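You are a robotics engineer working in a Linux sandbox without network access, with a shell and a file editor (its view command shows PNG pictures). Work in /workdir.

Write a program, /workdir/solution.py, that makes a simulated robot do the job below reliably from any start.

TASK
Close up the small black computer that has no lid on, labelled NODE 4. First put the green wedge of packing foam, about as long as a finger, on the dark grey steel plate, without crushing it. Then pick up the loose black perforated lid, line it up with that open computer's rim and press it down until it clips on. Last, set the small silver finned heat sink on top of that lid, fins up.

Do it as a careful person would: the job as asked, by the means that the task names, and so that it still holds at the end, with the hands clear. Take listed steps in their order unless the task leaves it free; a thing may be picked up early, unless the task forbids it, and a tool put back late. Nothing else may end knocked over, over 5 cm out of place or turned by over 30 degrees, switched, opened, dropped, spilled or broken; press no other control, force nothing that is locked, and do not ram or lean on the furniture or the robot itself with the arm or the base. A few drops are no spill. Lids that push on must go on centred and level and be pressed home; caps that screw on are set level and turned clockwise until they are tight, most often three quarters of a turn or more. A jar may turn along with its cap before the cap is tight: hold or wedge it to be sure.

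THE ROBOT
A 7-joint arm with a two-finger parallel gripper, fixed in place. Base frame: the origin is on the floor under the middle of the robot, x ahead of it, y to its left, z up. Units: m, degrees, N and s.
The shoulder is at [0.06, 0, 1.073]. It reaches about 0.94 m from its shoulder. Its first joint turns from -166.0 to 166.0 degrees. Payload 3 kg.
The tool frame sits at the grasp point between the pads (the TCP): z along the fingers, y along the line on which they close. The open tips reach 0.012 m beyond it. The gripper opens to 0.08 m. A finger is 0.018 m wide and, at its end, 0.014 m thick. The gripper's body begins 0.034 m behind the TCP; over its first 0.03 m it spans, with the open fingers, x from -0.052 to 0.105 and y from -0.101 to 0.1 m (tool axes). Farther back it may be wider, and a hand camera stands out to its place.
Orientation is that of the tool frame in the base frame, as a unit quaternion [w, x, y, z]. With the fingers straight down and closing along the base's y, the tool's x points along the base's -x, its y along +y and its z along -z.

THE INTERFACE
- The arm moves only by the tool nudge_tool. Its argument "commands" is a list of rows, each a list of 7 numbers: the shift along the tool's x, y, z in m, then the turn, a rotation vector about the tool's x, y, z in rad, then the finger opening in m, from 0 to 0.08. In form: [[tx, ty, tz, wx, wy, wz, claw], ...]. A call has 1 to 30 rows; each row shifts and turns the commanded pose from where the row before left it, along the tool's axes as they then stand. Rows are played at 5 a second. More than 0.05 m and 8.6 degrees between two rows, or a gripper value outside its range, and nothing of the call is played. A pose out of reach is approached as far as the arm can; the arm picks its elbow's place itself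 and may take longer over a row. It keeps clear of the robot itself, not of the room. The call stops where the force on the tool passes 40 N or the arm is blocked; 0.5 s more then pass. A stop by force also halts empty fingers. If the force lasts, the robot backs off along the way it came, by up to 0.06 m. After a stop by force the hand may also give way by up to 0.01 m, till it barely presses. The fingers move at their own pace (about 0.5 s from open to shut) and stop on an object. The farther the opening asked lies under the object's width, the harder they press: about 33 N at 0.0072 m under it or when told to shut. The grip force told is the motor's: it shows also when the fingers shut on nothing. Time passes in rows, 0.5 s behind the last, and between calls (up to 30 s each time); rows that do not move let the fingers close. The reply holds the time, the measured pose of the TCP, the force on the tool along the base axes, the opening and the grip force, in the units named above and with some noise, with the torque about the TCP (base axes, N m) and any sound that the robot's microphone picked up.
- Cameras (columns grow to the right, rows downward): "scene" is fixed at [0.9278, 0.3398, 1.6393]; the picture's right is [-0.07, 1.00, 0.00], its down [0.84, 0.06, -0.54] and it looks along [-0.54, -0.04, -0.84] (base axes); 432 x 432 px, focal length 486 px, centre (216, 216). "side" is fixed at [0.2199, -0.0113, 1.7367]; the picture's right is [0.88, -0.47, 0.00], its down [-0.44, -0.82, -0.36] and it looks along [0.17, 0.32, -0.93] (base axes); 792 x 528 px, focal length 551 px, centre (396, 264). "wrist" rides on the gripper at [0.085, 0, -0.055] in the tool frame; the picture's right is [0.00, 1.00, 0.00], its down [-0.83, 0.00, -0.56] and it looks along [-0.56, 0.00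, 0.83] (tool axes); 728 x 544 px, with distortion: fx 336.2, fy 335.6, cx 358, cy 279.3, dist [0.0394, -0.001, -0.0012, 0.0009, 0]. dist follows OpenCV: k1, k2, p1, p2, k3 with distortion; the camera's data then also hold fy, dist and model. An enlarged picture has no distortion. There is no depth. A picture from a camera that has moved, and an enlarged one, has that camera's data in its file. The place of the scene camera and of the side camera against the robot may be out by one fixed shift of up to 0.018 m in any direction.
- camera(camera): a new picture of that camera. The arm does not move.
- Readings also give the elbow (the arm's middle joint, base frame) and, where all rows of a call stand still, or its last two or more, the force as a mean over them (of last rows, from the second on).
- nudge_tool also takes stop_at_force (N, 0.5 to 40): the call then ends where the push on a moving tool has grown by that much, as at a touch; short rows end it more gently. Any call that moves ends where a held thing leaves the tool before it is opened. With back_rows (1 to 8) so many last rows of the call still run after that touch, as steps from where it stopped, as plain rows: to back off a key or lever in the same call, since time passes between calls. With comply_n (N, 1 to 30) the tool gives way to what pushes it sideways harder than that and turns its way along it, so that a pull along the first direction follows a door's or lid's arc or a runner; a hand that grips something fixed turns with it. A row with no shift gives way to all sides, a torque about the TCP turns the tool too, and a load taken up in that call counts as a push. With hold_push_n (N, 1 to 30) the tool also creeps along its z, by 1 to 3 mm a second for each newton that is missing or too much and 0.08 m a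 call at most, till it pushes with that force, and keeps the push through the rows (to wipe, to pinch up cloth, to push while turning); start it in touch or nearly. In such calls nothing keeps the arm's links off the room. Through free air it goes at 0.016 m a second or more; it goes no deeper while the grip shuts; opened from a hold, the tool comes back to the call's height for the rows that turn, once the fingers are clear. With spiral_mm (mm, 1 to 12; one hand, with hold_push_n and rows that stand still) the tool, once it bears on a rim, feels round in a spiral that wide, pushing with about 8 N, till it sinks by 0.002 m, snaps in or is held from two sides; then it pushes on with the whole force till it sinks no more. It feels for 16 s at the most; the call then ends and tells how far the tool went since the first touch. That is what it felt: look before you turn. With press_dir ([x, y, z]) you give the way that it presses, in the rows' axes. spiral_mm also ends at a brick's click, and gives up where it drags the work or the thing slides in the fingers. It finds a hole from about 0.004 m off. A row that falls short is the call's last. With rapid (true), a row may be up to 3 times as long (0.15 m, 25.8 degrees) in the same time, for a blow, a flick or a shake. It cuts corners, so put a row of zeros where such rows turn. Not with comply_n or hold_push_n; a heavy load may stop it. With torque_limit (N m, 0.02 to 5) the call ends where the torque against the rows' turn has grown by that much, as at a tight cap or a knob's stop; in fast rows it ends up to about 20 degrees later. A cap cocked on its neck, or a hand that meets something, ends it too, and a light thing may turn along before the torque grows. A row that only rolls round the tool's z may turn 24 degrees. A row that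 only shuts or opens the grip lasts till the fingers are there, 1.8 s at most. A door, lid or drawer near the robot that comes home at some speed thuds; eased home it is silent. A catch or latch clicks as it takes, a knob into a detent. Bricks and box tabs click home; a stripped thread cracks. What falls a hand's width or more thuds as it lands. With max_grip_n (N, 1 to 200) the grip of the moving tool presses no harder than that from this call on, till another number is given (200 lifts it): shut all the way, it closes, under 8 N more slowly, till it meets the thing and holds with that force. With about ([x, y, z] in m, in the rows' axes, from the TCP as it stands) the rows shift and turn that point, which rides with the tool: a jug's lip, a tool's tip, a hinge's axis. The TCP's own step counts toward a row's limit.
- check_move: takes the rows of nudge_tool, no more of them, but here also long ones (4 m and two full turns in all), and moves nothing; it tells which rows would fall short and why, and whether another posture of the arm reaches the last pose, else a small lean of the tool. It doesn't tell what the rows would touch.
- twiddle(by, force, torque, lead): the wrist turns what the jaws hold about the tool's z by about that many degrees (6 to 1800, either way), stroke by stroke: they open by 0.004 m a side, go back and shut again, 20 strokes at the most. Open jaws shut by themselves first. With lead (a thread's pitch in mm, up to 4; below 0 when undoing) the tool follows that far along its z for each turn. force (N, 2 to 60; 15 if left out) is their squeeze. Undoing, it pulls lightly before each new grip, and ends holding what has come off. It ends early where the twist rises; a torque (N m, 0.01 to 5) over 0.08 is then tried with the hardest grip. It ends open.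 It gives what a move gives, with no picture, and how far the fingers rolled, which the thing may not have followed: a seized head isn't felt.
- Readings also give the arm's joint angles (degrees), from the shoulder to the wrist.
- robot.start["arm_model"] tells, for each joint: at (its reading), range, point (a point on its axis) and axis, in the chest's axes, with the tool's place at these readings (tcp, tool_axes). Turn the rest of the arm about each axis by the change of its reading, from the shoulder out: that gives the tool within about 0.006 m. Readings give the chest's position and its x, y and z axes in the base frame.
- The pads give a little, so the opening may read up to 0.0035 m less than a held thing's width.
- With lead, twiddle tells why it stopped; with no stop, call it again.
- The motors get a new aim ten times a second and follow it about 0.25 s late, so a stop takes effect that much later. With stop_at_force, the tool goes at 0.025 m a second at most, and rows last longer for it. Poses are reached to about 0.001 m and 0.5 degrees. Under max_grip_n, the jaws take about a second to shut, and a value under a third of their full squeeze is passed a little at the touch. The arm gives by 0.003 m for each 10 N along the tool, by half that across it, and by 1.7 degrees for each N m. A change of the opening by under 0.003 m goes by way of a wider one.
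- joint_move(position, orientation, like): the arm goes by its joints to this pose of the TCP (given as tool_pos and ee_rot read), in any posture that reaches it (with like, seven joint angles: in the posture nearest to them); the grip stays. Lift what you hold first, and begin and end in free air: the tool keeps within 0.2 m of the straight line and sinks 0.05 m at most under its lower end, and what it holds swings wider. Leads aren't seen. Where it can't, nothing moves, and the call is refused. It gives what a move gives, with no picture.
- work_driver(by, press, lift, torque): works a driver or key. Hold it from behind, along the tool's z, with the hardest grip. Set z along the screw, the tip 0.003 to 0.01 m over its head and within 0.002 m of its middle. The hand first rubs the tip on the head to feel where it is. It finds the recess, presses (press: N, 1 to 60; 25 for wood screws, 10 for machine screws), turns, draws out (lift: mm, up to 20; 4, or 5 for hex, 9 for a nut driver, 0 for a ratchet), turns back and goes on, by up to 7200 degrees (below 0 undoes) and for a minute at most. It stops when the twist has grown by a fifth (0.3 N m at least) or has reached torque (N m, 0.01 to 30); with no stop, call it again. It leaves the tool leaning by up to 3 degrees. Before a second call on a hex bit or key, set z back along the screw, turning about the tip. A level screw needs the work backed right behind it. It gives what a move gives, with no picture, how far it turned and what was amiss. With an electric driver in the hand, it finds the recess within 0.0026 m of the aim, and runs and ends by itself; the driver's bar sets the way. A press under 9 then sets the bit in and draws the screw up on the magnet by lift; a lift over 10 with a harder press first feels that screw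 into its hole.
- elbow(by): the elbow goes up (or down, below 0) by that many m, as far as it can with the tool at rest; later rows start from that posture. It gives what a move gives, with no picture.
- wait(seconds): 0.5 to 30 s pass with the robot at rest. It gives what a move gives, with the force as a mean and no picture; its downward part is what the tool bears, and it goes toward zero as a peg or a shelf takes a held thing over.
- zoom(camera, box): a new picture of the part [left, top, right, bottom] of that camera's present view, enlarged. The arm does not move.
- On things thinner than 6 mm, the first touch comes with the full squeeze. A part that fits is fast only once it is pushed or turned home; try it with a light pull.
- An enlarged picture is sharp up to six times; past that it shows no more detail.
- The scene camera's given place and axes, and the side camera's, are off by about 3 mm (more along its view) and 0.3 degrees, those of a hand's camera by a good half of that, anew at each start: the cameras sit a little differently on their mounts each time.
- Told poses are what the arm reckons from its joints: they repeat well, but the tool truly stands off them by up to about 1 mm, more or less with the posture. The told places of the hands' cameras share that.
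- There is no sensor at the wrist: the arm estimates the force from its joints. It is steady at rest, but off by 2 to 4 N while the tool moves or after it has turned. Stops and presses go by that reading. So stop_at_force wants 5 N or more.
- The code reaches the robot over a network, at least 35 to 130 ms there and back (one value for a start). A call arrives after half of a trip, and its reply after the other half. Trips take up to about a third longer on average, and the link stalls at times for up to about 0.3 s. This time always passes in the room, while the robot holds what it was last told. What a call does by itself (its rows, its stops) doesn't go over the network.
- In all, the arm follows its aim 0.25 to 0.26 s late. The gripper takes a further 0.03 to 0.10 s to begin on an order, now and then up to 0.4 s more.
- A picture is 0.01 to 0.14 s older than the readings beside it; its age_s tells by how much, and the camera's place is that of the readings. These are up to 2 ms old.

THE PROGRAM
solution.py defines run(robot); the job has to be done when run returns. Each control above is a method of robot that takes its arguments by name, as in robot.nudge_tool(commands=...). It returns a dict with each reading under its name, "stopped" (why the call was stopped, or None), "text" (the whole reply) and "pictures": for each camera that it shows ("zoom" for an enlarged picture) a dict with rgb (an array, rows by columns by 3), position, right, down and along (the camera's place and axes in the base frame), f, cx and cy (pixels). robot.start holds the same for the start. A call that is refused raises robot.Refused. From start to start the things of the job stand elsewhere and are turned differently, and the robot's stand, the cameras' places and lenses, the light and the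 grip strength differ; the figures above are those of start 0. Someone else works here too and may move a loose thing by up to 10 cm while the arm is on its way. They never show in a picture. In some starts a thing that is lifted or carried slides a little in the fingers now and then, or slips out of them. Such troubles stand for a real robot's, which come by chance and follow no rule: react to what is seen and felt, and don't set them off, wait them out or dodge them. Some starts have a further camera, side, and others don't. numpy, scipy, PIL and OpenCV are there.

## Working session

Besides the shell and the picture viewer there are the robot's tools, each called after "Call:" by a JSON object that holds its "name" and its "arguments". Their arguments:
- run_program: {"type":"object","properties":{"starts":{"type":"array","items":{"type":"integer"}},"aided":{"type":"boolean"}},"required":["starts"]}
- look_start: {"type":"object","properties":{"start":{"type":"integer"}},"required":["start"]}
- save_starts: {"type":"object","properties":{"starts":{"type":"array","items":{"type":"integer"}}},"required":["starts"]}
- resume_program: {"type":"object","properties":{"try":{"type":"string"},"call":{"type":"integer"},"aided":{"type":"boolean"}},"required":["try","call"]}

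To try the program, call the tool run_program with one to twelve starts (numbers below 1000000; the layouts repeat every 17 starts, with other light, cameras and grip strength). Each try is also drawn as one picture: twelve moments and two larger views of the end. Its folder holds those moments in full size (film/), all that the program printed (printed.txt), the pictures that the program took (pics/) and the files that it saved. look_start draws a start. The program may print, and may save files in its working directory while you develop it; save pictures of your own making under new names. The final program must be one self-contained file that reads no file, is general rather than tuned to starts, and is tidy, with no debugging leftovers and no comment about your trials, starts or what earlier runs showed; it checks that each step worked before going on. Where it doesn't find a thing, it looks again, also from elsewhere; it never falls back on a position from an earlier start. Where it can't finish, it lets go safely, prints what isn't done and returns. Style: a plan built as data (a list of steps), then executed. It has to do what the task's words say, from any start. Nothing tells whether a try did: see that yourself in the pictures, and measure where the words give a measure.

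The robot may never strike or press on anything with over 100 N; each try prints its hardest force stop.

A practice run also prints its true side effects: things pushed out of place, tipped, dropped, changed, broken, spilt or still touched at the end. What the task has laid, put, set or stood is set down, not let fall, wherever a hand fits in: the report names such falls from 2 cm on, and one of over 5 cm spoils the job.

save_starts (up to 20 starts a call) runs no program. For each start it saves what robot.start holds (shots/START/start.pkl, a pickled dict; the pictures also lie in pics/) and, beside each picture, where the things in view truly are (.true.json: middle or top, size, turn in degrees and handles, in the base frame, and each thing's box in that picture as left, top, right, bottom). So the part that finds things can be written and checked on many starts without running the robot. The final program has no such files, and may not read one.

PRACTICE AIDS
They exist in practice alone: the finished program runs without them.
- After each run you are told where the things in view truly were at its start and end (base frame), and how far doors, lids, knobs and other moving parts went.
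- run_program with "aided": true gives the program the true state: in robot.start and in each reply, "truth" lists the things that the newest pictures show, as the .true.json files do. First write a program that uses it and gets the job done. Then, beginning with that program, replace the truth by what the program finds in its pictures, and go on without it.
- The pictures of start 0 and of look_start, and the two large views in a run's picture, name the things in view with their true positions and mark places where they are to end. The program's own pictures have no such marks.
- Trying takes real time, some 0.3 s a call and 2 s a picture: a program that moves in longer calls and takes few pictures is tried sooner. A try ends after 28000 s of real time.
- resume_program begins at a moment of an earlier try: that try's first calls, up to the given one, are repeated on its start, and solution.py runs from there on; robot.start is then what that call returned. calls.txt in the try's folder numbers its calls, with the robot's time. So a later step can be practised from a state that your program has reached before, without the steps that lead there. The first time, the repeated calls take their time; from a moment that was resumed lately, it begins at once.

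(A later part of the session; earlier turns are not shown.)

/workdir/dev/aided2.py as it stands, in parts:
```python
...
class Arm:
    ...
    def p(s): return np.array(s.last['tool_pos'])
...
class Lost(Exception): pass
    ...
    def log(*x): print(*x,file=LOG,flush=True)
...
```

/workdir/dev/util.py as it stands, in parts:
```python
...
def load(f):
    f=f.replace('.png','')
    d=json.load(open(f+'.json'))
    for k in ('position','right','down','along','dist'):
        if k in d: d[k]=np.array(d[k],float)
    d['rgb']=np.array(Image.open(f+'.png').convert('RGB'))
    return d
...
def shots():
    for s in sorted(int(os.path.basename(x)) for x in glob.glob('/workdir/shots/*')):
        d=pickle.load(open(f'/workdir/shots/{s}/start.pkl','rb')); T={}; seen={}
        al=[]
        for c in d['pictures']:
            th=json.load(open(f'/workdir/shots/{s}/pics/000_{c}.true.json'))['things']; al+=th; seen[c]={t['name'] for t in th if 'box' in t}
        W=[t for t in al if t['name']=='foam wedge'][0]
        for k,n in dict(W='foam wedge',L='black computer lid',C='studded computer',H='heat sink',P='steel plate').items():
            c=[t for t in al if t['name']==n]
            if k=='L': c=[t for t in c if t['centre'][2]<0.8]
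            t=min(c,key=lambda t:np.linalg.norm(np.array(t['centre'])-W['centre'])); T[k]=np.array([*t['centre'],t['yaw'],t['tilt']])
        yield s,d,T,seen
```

View /workdir/pics/a.png

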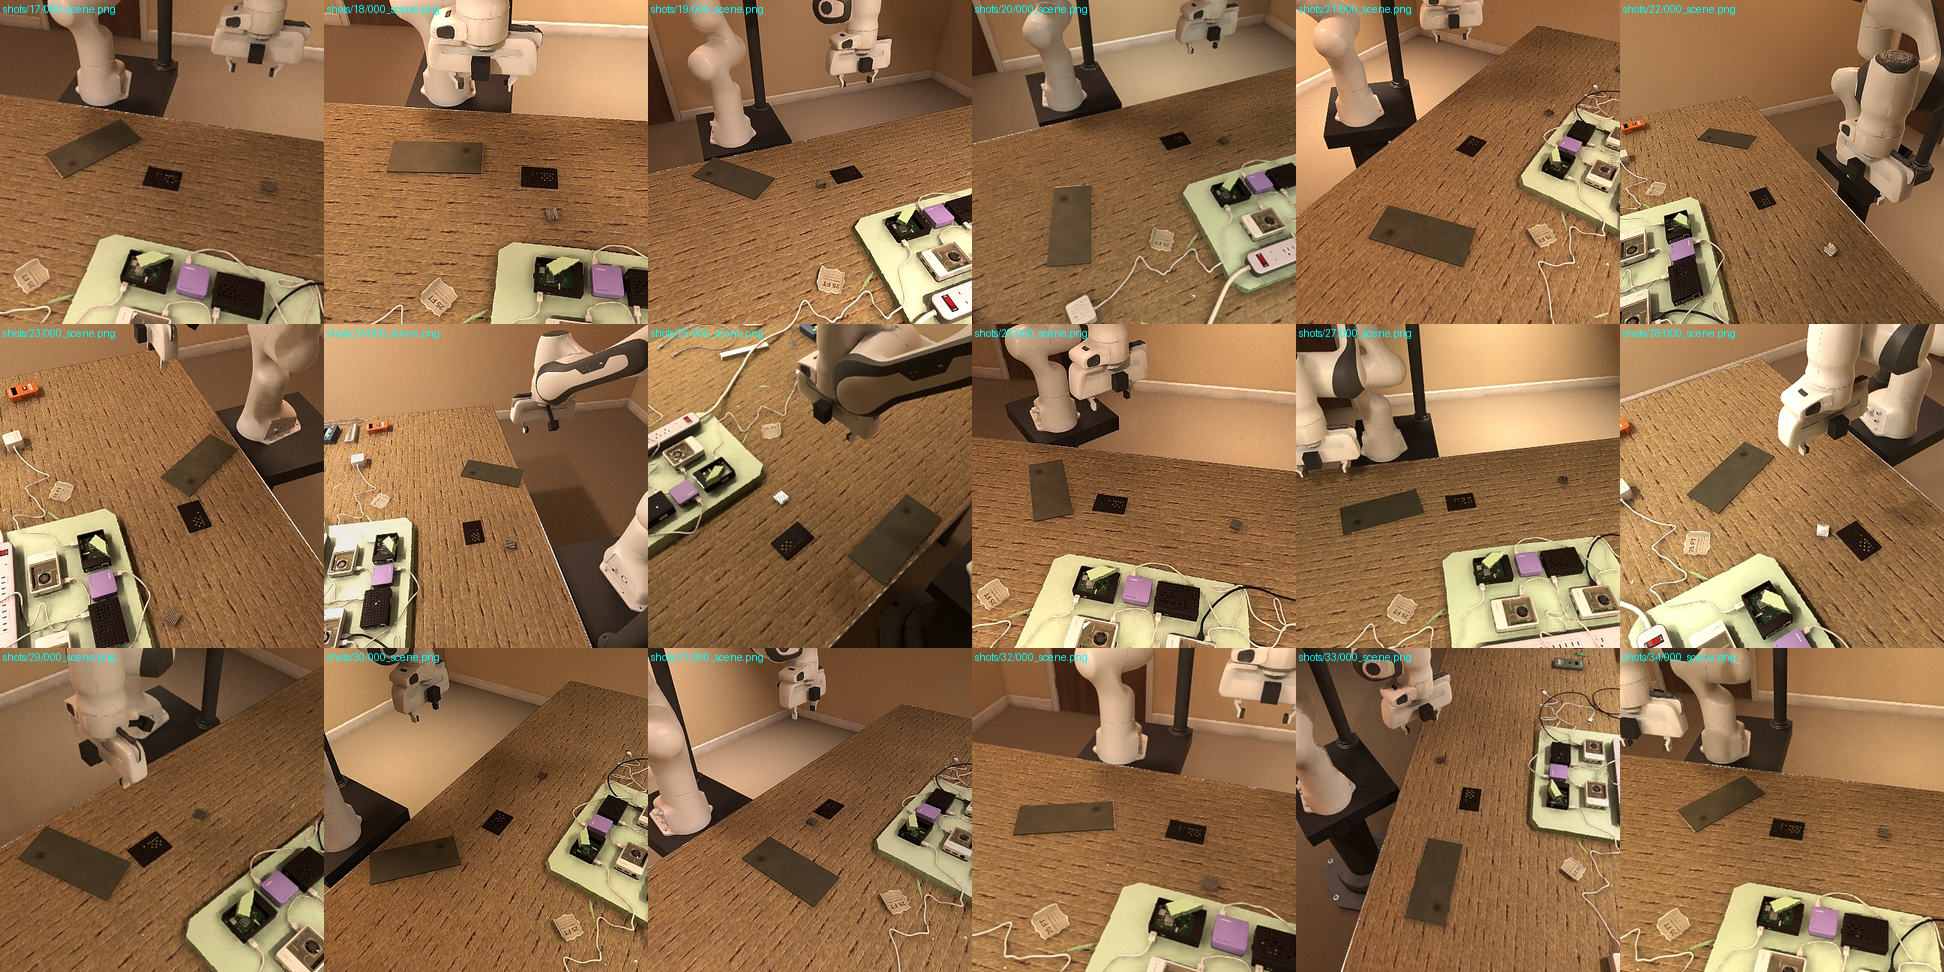

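View /workdir/pics/b.png

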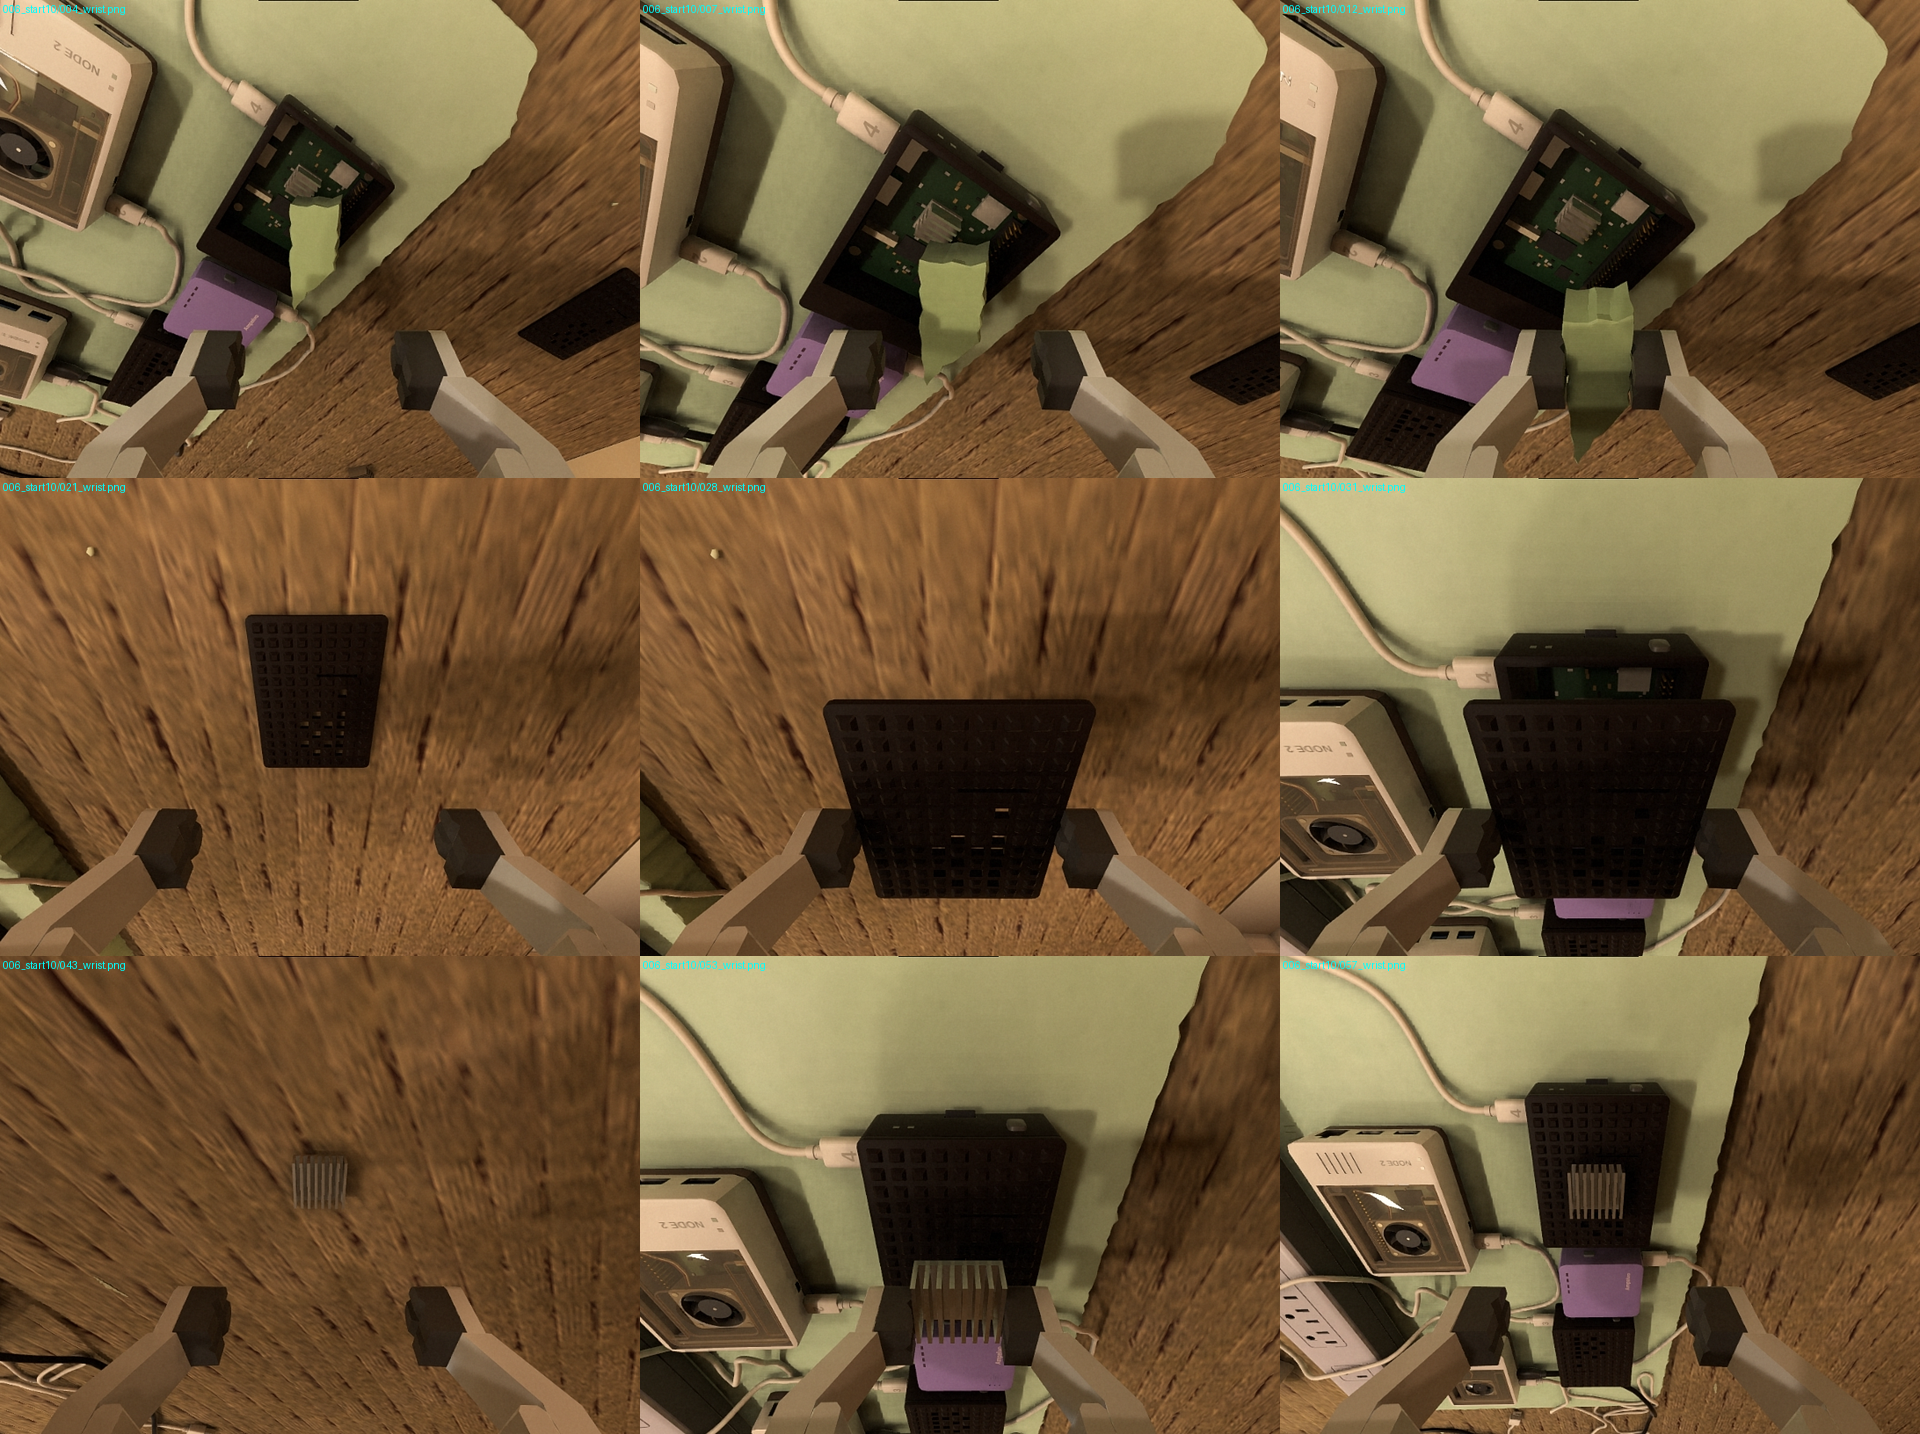

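```bash
mkdir -p /workdir/src && cd /workdir && cat > src/a_see.py <<'EOF'
"""Close up the open computer: foam wedge onto the steel plate, lid clipped on, heat sink on top.

The fixed cameras tell roughly where things are, the wrist camera measures each thing just before
the hand goes to it, and touch and sound confirm the rest. PLAN, at the end, lists the steps.
Units are metres, degrees and newtons; places are in the base frame unless a name says otherwise.
"""
from collections import namedtuple

import cv2
import numpy as np
from scipy.optimize import least_squares
from scipy.spatial.transform import Rotation

UP = np.array([0.0, 0.0, 1.0])


# ---------------------------------------------------------------------------------- geometry

def turn(vector):
    """Rotation matrix (or a stack of them) for a rotation vector in degrees."""
    return Rotation.from_rotvec(np.radians(vector)).as_matrix()


def unit(vector):
    return vector / (np.linalg.norm(vector, axis=-1, keepdims=True) + 1e-12)


def ramp(value, low, high):
    """0 at low, 1 at high, linear in between."""
    return np.clip((value - low) / (high - low), 0.0, 1.0)


def apart(a, b):
    """Horizontal distance."""
    return np.linalg.norm((a - b)[..., :2], axis=-1)


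def at_height(point, z):
    return np.array([point[0], point[1], z])


class Pose(namedtuple("Pose", "p R")):
    """The middle p and the axes (the columns of R) of a thing or of the tool."""

    def place(self, local):
        return self.p + np.asarray(local) @ self.R.T

    def carry(self, local_pose):
        return Pose(self.place(local_pose.p), self.R @ local_pose.R)

    def inverse(self):
        return Pose(-self.p @ self.R, self.R.T)

    @property
    def yaw(self):
        return np.degrees(np.arctan2(self.R[1, 0], self.R[0, 0]))

    @property
    def tilt(self):
        return np.degrees(np.arccos(min(1.0, abs(self.R[2, 2]))))


class Prism:
    """A convex upright prism: points round its outline, their normals, and points inside it."""

    def __init__(self, corners, height, corner_gap):
        corners = np.c_[corners, np.zeros(len(corners))]
        sides = np.roll(corners, -1, axis=0) - corners
        lengths = np.linalg.norm(sides, axis=1)
        rim, normals = [], []
        for corner, along, length in zip(corners, unit(sides), lengths):
            count = 3 * max(1, round(32 * length / lengths.sum()))
            rim += [corner + along * s for s in np.linspace(corner_gap, length - corner_gap, count)]
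            normals += [np.cross(along, UP)] * count
        self.rim, self.normals, self.height = np.array(rim), np.array(normals), height
        self.core = np.r_[0.7 * self.rim[::8], 0.3 * self.rim[4::16]]
        self.vertices = np.r_[corners + UP * height / 2, corners - UP * height / 2]
        self.length, self.width = np.ptp(corners, axis=0)[:2]

    @classmethod
    def box(cls, length, width, height, corner_gap=0.005):
        signs = np.array([(1, 1), (-1, 1), (-1, -1), (1, -1)])
        return cls(signs * (length / 2, width / 2), height, corner_gap)

    def outline(self, eyes, every=1):
        """For eyes (n, 3) in the prism's frame: edge points, the direction that leads out of the
        silhouette at each, and whether each lies on the silhouette."""
        rim, normals = self.rim[every // 2::every], self.normals[every // 2::every]
        caps = np.repeat([UP, -UP], len(rim), axis=0)
        points, normals = np.r_[rim, rim] + caps * self.height / 2, np.r_[normals, normals]
        sight = eyes[:, None] - points
        to_side, to_cap = (sight * normals).sum(-1), (sight * caps).sum(-1)
        outward = unit(np.abs(to_cap)[..., None] * normals + np.abs(to_side)[..., None] * caps)
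        return points, outward, (to_side > 0) != (to_cap > 0)


# ---------------------------------------------------------------------------------- pictures

class View:
    """A picture with its camera. Colours are NaN where the picture shows nothing of use."""

    def __init__(self, picture, shift=0.0):
        self.eye = np.array(picture["position"], float) + shift
        self.axes = np.array([picture[key] for key in ("right", "down", "along")], float)
        self.focal = np.array([picture["f"], picture.get("fy", picture["f"])], float)
        self.centre = np.array([picture["cx"], picture["cy"]], float) - 0.5
        self.dist = picture.get("dist")
        self.rgb = cv2.GaussianBlur(np.asarray(picture["rgb"], np.float32), (0, 0), 0.7)

    def pixels(self, points):
        x, y, depth = np.moveaxis(((points - self.eye) @ self.axes.T).astype(np.float32), -1, 0)
        depth = np.maximum(depth, 0.3 * np.hypot(x, y) + 1e-6)
        x, y = x / depth, y / depth
        if self.dist is not None:
            k1, k2, p1, p2, k3 = map(float, self.dist)
            r2 = x * x + y * y
            gain = 1 + r2 * (k1 + r2 * (k2 + r2 * k3)) + 2 * (p1 * y + p2 * x)
            x, y = x * gain + p2 * r2, y * gain + p1 * r2
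        return np.stack([x, y], -1) * self.focal + self.centre

    def read(self, pixels):
        return cv2.remap(self.rgb, pixels.astype(np.float32), None, cv2.INTER_LINEAR,
                         borderMode=cv2.BORDER_CONSTANT, borderValue=(np.nan,) * 3)

    def colours(self, points):
        """Logarithmic colours at a 2-D array of places."""
        return np.log(self.read(self.pixels(points)) + 8)

    def hide(self, points):
        mask = np.zeros(self.rgb.shape[:2], np.uint8)
        cv2.fillConvexPoly(mask, cv2.convexHull(np.round(self.pixels(points)).astype(np.int32)), 1)
        self.rgb[mask > 0] = np.nan

    def grain(self, point):
        """The size of a pixel at that place."""
        return np.linalg.norm(point - self.eye) / self.focal[0]

    def edges(self, points, outward, reach):
        """The strongest dark-to-bright edge within reach (pixels) of each point: where it is,
        its normal in the picture, and whether it is distinct."""
        pixels = self.pixels(points)
        ahead = self.pixels(points + 0.001 * outward) - pixels
        along = self.pixels(points + 0.001 * np.cross(outward, unit(points - self.eye))) - pixels
        normals = unit(along[:, ::-1] * (1, -1))
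        normals *= np.sign((normals * ahead).sum(-1, keepdims=True))
        steps = np.arange(-reach - 1, reach + 1.25, 0.5)
        profile = self.read(pixels[:, None] + steps[:, None] * normals[:, None]) @ LUMINANCE
        rise = np.nan_to_num(profile[:, 4:] - profile[:, :-4])
        contrast = np.nan_to_num(rise / (profile[:, 4:] + profile[:, :-4] + 20))
        steps = steps[2:-2]
        weight = np.maximum(rise, 0) ** 2 * (np.abs(steps - steps[contrast.argmax(1), None]) <= 2)
        offset = (weight * steps).sum(1) / (weight.sum(1) + 1e-9)
        distinct = (contrast.max(1) > 0.08) & np.isfinite(profile).all(1)
        return pixels + offset[:, None] * normals, normals, distinct


def grid(centre, radius, step):
    """A level square of places around centre."""
    ticks = np.arange(-radius, radius + step / 2, step)
    x, y = np.meshgrid(ticks, ticks)
    return centre + np.stack([x, y, np.zeros_like(x)], -1)


def local_mean(values, width):
    """Mean over a window so many cells wide, leaving out NaN."""
    known = np.isfinite(values).astype(np.float32)
    total, share = (cv2.GaussianBlur(a, (0, 0), width / 3.5) for a in (np.nan_to_num(values), known))
    return np.where(known > 0, total / (share + 1e-6), np.nan)


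def peaks(places, values, spacing, count):
    """The places of the highest values, at least spacing apart."""
    values, found = np.nan_to_num(values, nan=-np.inf), []
    while len(found) < count and np.isfinite(values.max()):
        found.append(places[np.unravel_index(values.argmax(), values.shape)])
        values[apart(places, found[-1]) < spacing] = -np.inf
    return found


LUMINANCE = np.float32([0.5, 0.4, 0.1])


def darkness(colours):
    return -colours @ LUMINANCE


def greenness(colours):
    return colours @ np.float32([-0.65, 1.0, -0.35])


def greyness(colours):
    """High for grey, low for the warm brown of the bench."""
    return colours[..., 1] - colours[..., 0]


# ---------------------------------------------------------------------------------- the things

def dark_edge(inside, outside):
    return ramp(darkness(inside) - darkness(outside), 0.1, 0.7)


def grey_edge(inside, outside):
    return ramp(greyness(inside) - greyness(outside), 0.015, 0.08)


def foam_edge(inside, outside):
    step = np.sqrt(ramp(np.abs(inside - outside).max(-1), 0.04, 0.5))
    return step * foam_colour(inside) * ramp(greenness(inside) - greenness(outside), -0.06, 0.0)


def foam_colour(colours):
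    return ramp(greenness(colours), 0.01, 0.05) * ramp(colours[..., 1], np.log(40), np.log(65))


def like_rim(cue, tolerance):
    """A test that the middle of a thing looks like what is just inside its outline."""
    def test(core, rim):
        return ramp(np.abs(cue(core) - cue(rim)), 2 * tolerance, tolerance)
    return test


# cue: the colour measure in which it stands out; edge, core: how well colours suit it (0 to 1).
Thing = namedtuple("Thing", "name shape cue edge core")

PLATE = Thing("steel plate", Prism.box(0.250, 0.110, 0.005), greyness, grey_edge,
              like_rim(darkness, 0.3))
LID = Thing("lid", Prism.box(0.094, 0.067, 0.00255), darkness, dark_edge, like_rim(darkness, 0.4))
CASE = Thing("open computer", Prism.box(0.094, 0.067, 0.0235), darkness, dark_edge,
             lambda core, rim: np.maximum(like_rim(darkness, 0.8)(core, rim), foam_colour(core)))
WEDGE = Thing("foam wedge",
              Prism([(-0.0223, -0.0118), (0.008, -0.0123), (0.040, -0.0108), (0.0275, -0.0008),
                     (0.0122, 0.0112), (-0.023, 0.0122)], 0.018, 0.001),
              lambda colours: greenness(colours) * foam_colour(colours), foam_edge,
              lambda core, rim: foam_colour(core))


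def masked_mean(values, mask):
    mask = mask & np.isfinite(values)
    return np.where(mask, values, 0).sum(1) / np.maximum(mask.sum(1), 1)


def likeness(view, thing, middles, axes, band):
    """How well the view bears out each pose of the thing, from 0 to 1. Colours are compared a
    band inside and outside of the silhouette; what is out of sight counts as doubtful."""
    def colours(local):
        return view.colours(middles[:, None] + local @ axes.transpose(0, 2, 1))

    eyes = np.einsum("ni,nij->nj", view.eye - middles, axes)
    points, outward, on_outline = thing.shape.outline(eyes, every=3)
    band = max(band, 1.3 * view.grain(middles[0]))
    inside, outside = colours(points - band * outward), colours(points + band * outward)
    edge = masked_mean(np.nan_to_num(thing.edge(inside, outside), nan=0.4), on_outline)
    rim = masked_mean(inside, on_outline[..., None])[:, None]
    return edge * np.nan_to_num(thing.core(colours(thing.shape.core), rim), nan=0.8).mean(1)


def search(views, thing, seeds, shift, rise, yaw=180.0, tilt=0.0, count=400):
    """The best (likeness, pose) near the seed poses, by a random search that narrows. The other
    arguments tell how far off the seeds may be; height changes along the line of sight."""
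    random = np.random.default_rng(0)
    middles, axes = np.array([s.p for s in seeds]), np.array([s.R for s in seeds])
    for scale in 0.62 ** np.arange(8):
        size = 3 * count if scale == 1 else count
        parents = np.arange(size) % len(middles)
        noise = random.normal(size=(size, 6)) * scale
        noise[:len(middles)] = 0
        sight = views[-1].eye - middles[parents]
        middles = (middles[parents] + noise[:, :3] * (shift, shift, 0)
                   + noise[:, 2:3] * rise * sight / sight[:, 2:])
        axes = turn(noise[:, 3:] * (tilt, tilt, yaw if scale == 1 else min(yaw, 20))) @ axes[parents]
        band = np.clip(0.6 * shift * scale, 0.0012, thing.shape.width / 5)
        scores = np.mean([likeness(view, thing, middles, axes, band) for view in views], axis=0)
        best = np.argsort(-scores)[:max(6, round(count * scale / 8))]
        middles, axes = middles[best], axes[best]
    return scores[best[0]], Pose(middles[0], axes[0])


def spot(view, thing, centre, radius, rise, count=6):
    """Candidates (likeness, pose) for a thing that lies level around centre, the best first."""
    shape = thing.shape
    step = shape.width / 10
    places = grid(centre, radius, step)
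    cue = thing.cue(view.colours(places))
    inner = local_mean(cue, shape.width / step)
    stands_out = inner - local_mean(cue, 1.6 * shape.length / step)
    found = [search([view], thing, [Pose(place, np.eye(3))], shape.length / 6, rise, count=150)
             for place in peaks(places, stands_out, shape.length * 0.7, count)]
    return sorted(found, key=lambda candidate: -candidate[0])
EOF
cat > dev/u1.py <<'EOF'
import sys,time; sys.path[:0]=['/workdir/src','/workdir/dev']
from a_see import *; from util import shots
np.set_printoptions(precision=3,suppress=True,linewidth=200)
R={k:[] for k in 'PLC'}
for s,d,T,seen in shots():
    if s%2 and len(sys.argv)<3: continue
    v=View(d['pictures'][sys.argv[1]])
    for k,th,z in (('P',PLATE,0.75),('L',LID,0.782),('C',CASE,0.81)):
        t=time.time(); c=spot(v,th,np.array([0.06,0,z]),0.95,0.04 if k=='P' else 0.01,8)
        e=[np.linalg.norm(v.pixels(p.p)-v.pixels(T[k][:3])) for _,p in c]
        good=[(sc,p) for (sc,p),x in zip(c,e) if x<10]; bad=[sc for (sc,p),x in zip(c,e) if x>25]
        R[k].append([s,good[0][0] if good else 0,max(bad+[0]),*(good[0][1].p-T[k][:3] if good else [0,0,0]),time.time()-t])
for k in R:
    A=np.array(R[k]); print(k); print(np.percentile(A[:,1:],[0,10,50,90,100],axis=0)); print(A[A[:,1]<A[:,2]+0.1][:,:3].T)
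EOF
python3 -c "import numpy,scipy,cv2;print(numpy.__version__,scipy.__version__,cv2.__version__)"; time python3 dev/u1.py scene
```

```text
2.3.5 1.16.1 4.12.0
P
[[ 0.     0.427 -0.056 -0.092 -0.078  0.218]
 [ 0.     0.454 -0.035 -0.055 -0.057  0.221]
 [ 0.743  0.587  0.     0.    -0.018  0.237]
 [ 0.936  0.713  0.018  0.011  0.     0.308]
 [ 1.     0.788  0.049  0.06   0.004  0.32 ]]
[[     0.         2.        12.        16.        18.        20.        24.        28.        32.        34.        36.        42.        46.        52.        54.        56.    700064.
  700068.    700072.   ]
 [     0.694      0.         0.         0.685      0.         0.         0.651      0.         0.         0.         0.         0.         0.         0.         0.         0.         0.776
       0.         0.705]
 [     0.605      0.599      0.584      0.626      0.625      0.455      0.579      0.552      0.581      0.598      0.492      0.547      0.589      0.618      0.679      0.715      0.787
       0.745      0.712]]
L
[[ 1.     0.519 -0.029 -0.016 -0.029  0.231]
 [ 1.     0.595 -0.023 -0.014 -0.018  0.234]
 [ 1.     0.748 -0.004 -0.001 -0.01   0.243]
 [ 1.     0.881  0.006  0.019 -0.     0.3  ]
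 [ 1.     0.941  0.017  0.045  0.011  0.356]]
[[18.    30.    56.   ]
 [ 1.     1.     1.   ]
 [ 0.9    0.908  0.941]]
C
[[ 0.     0.572 -0.036 -0.015 -0.028  0.235]
 [ 0.726  0.646 -0.015 -0.009 -0.015  0.238]
 [ 0.845  0.869 -0.004  0.    -0.008  0.245]
 [ 0.889  1.     0.007  0.01   0.004  0.318]
 [ 0.975  1.     0.019  0.045  0.009  0.343]]
[[     0.         2.         4.         6.        10.        12.        14.        16.        18.        20.        22.        26.        30.        32.        34.        36.        38.
      40.        42.        44.        46.        50.        52.        54.        56.        58.    700060.    700064.    700066.    700070.    700072.    700074.    700076.    700078.   ]
 [     0.872      0.758      0.843      0.84       0.         0.844      0.868      0.723      0.803      0.766      0.885      0.825      0.727      0.827      0.853      0.765      0.859
       0.868      0.796      0.846      0.825      0.         0.86       0.85       0.866      0.872      0.857      0.868      0.92       0.966      0.851      0.866      0.786      0.678]
 [     1.         0.993      0.992      1.         0.875      0.834      0.816      0.713      0.803      0.998      0.936      1.         0.974      0.781      0.993      0.736      1.
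       1.         0.857      0.962      0.838      0.86       0.811      0.811      1.         0.83       0.88       1.         0.898      0.936      1.         0.863      0.9        0.723]]
real	0m31.310s
user	0m31.207s
sys	0m0.156s
```

```bash
cd /workdir && cat > dev/u2.py <<'EOF'
import sys,time; sys.path[:0]=['/workdir/src','/workdir/dev']
from a_see import *; from util import shots
from PIL import Image
tiles=[]
for s,d,T,seen in shots():
    if s not in (2,12,18,56): continue
    v=View(d['pictures']['scene']); th=PLATE
    im=cv2.resize(d['pictures']['scene']['rgb'],None,fx=1,fy=1)
    for sc,p in spot(v,th,np.array([0.06,0,0.75]),0.95,0.04,8):
        uv=v.pixels(p.place(th.shape.vertices[:4])).astype(np.int32); cv2.polylines(im,[uv],True,(0,255,255)); cv2.putText(im,'%.2f'%sc,tuple(map(int,uv.mean(0))),0,0.4,(255,255,255))
    g=greyness(np.log(v.rgb+8)); g=(ramp(g,-0.5,0.05)*255).astype(np.uint8)
    tiles.append(np.vstack([im,np.dstack([g]*3)]))
Image.fromarray(np.hstack(tiles)).save('pics/a.png')
EOF
python3 dev/u2.py
```

```text
(no output)
```

View /workdir/pics/a.png

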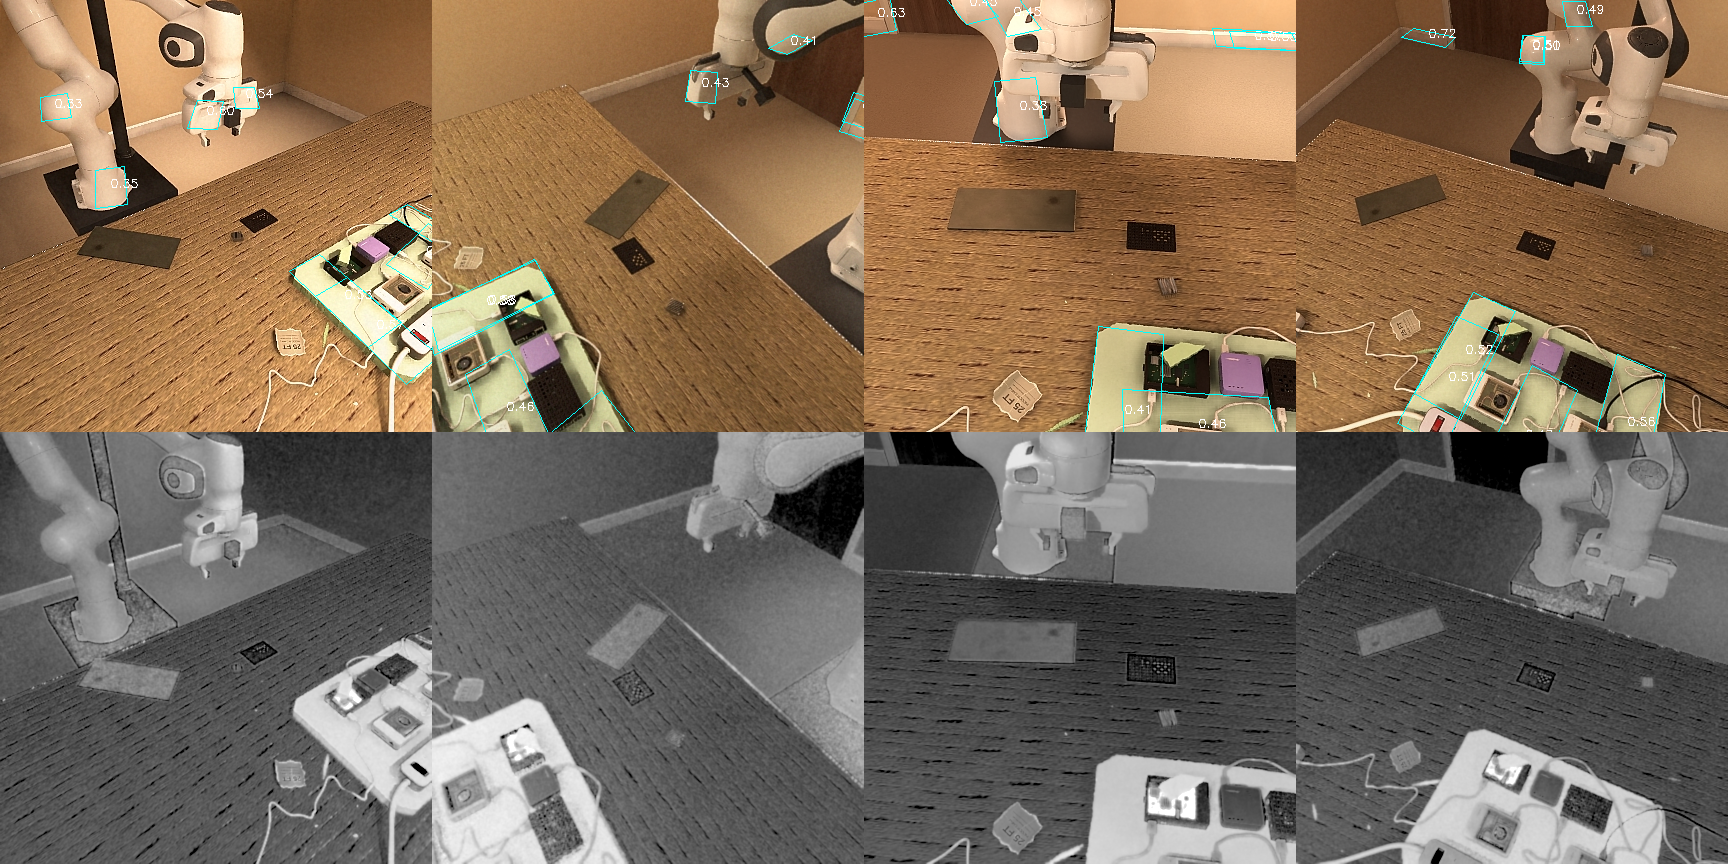

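```bash
cd /workdir && python3 - <<'EOF'
s=open('src/a_see.py').read()
a=s.index('def dark_edge'); b=s.index('def masked_mean')
s=s[:a]+'''def dark_edge(inside, outside):
    return ramp(darkness(inside) - darkness(outside), 0.1, 0.7)


def steel_edge(inside, outside):
    darker = darkness(inside) - darkness(outside)
    return (ramp(greyness(inside) - greyness(outside), 0.015, 0.08) * ramp(darker, -0.45, -0.2)
            * ramp(greenness(inside), 0.06, 0.03))


def steel_colour(colours):
    bench = np.nanmedian(colours, axis=(0, 1))
    return steel_edge(colours, bench) * ramp(darkness(colours) - darkness(bench), 1.2, 0.9)


def foam_colour(colours):
    return ramp(greenness(colours), 0.01, 0.05) * ramp(colours[..., 1], np.log(40), np.log(65))


def foam_edge(inside, outside):
    step = np.sqrt(ramp(np.abs(inside - outside).max(-1), 0.04, 0.5))
    return step * foam_colour(inside) * ramp(greenness(inside) - greenness(outside), -0.06, 0.0)


def plain_core(core, rim):
    return ramp(np.abs(darkness(core) - darkness(rim)), 0.7, 0.35)


def open_core(core, rim):
    """An open computer shows its green board, or green foam, where a closed one is black."""
    return ramp(greenness(core), -0.02, 0.02)


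def foam_core(core, rim):
    return foam_colour(core)


# cue: the colour measure in which it stands out; edge, core: how well colours suit it (0 to 1);
# enough: the likeness from which it counts as seen.
Thing = namedtuple("Thing", "name shape cue edge core enough")

PLATE = Thing("steel plate", Prism.box(0.250, 0.110, 0.005), steel_colour, steel_edge, plain_core, 0.6)
LID = Thing("lid", Prism.box(0.094, 0.067, 0.00255), darkness, dark_edge, plain_core, 0.7)
CASE = Thing("open computer", Prism.box(0.094, 0.067, 0.0235), darkness, dark_edge, open_core, 0.3)
WEDGE = Thing("foam wedge",
              Prism([(-0.0223, -0.0118), (0.008, -0.0123), (0.040, -0.0108), (0.0275, -0.0008),
                     (0.0122, 0.0112), (-0.023, 0.0122)], 0.018, 0.001),
              foam_colour, foam_edge, foam_core, 0.5)


'''+s[b:]
s=s.replace("nan=0.8).mean(1)","nan=0.5).mean(1)")
s=s.replace('''    stands_out = inner - local_mean(cue, 1.6 * shape.length / step)
''','''    stands_out = inner - local_mean(cue, 1.6 * shape.length / step)
    stands_out[apart(places, centre) > radius] = np.nan
''')
open('src/a_see.py','w').write(s)
EOF
time python3 dev/u1.py scene all
```

```text
P
[[ 0.     0.282 -0.089 -0.104 -0.102  0.223]
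 [ 0.519  0.388 -0.041 -0.054 -0.072  0.231]
 [ 0.766  0.508 -0.009 -0.012 -0.03   0.244]
 [ 0.919  0.645  0.032  0.018  0.     0.324]
 [ 0.994  0.71   0.131  0.085  0.008  0.35 ]]
[[     6.         7.         8.        16.        26.        27.        30.        32.        34.        36.        40.        43.        49.        51.        52.    700061.    700063.
  700072.   ]
 [     0.         0.577      0.         0.622      0.         0.         0.         0.611      0.684      0.         0.         0.683      0.797      0.766      0.636      0.         0.719
       0.698]
 [     0.473      0.643      0.282      0.568      0.573      0.529      0.49       0.681      0.601      0.522      0.413      0.685      0.71       0.684      0.561      0.511      0.657
       0.602]]
L
[[ 0.     0.438 -0.037 -0.022 -0.043  0.236]
 [ 1.     0.588 -0.018 -0.012 -0.021  0.242]
 [ 1.     0.745 -0.006  0.    -0.009  0.254]
 [ 1.     0.962  0.009  0.021 -0.     0.343]
 [ 1.     1.     0.04   0.039  0.006  0.448]]
[[     1.         2.         3.         5.        11.        18.        21.        30.        31.        33.        39.        45.        53.        55.        56.    700071.   ]
 [     1.         1.         1.         1.         1.         1.         1.         1.         1.         1.         1.         1.         1.         0.         1.         1.   ]
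 [     1.         0.906      0.999      1.         1.         0.915      0.94       0.905      0.962      0.962      0.993      0.91       1.         0.719      0.934      0.966]]
C
[[ 0.     0.01  -0.05  -0.031 -0.043  0.235]
 [ 0.579  0.208 -0.02  -0.015 -0.029  0.24 ]
 [ 0.689  0.274 -0.004  0.    -0.014  0.253]
 [ 0.774  0.39   0.014  0.021  0.001  0.341]
 [ 0.849  0.509  0.059  0.06   0.011  0.386]]
[[    13.    700077.   ]
 [     0.         0.   ]
 [     0.362      0.281]]
real	1m4.371s
user	1m4.279s
sys	0m0.236s
```

```bash
cd /workdir && cat > dev/u2.py <<'EOF'
import sys,time; sys.path[:0]=['/workdir/src','/workdir/dev']
from a_see import *; from util import shots
from PIL import Image
tiles=[]
for s,d,T,seen in shots():
    if s not in map(int,sys.argv[1:]): continue
    v=View(d['pictures']['scene']); th=PLATE
    im=cv2.resize(d['pictures']['scene']['rgb'],None,fx=1,fy=1)
    for sc,p in spot(v,th,np.array([0.06,0,0.75]),0.95,0.04,8):
        uv=v.pixels(p.place(th.shape.vertices[:4])).astype(np.int32); cv2.polylines(im,[uv],True,(0,255,255)); cv2.putText(im,'%.2f'%sc,tuple(map(int,uv.mean(0))),0,0.4,(255,255,255))
    g=steel_colour(np.log(v.rgb+8)); g=(g*255).astype(np.uint8)
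    tiles.append(np.vstack([im,np.dstack([g]*3)]))
Image.fromarray(np.hstack(tiles)).save('pics/a.png')
EOF
python3 dev/u2.py 6 8 26 32
```

```text
(no output)
```

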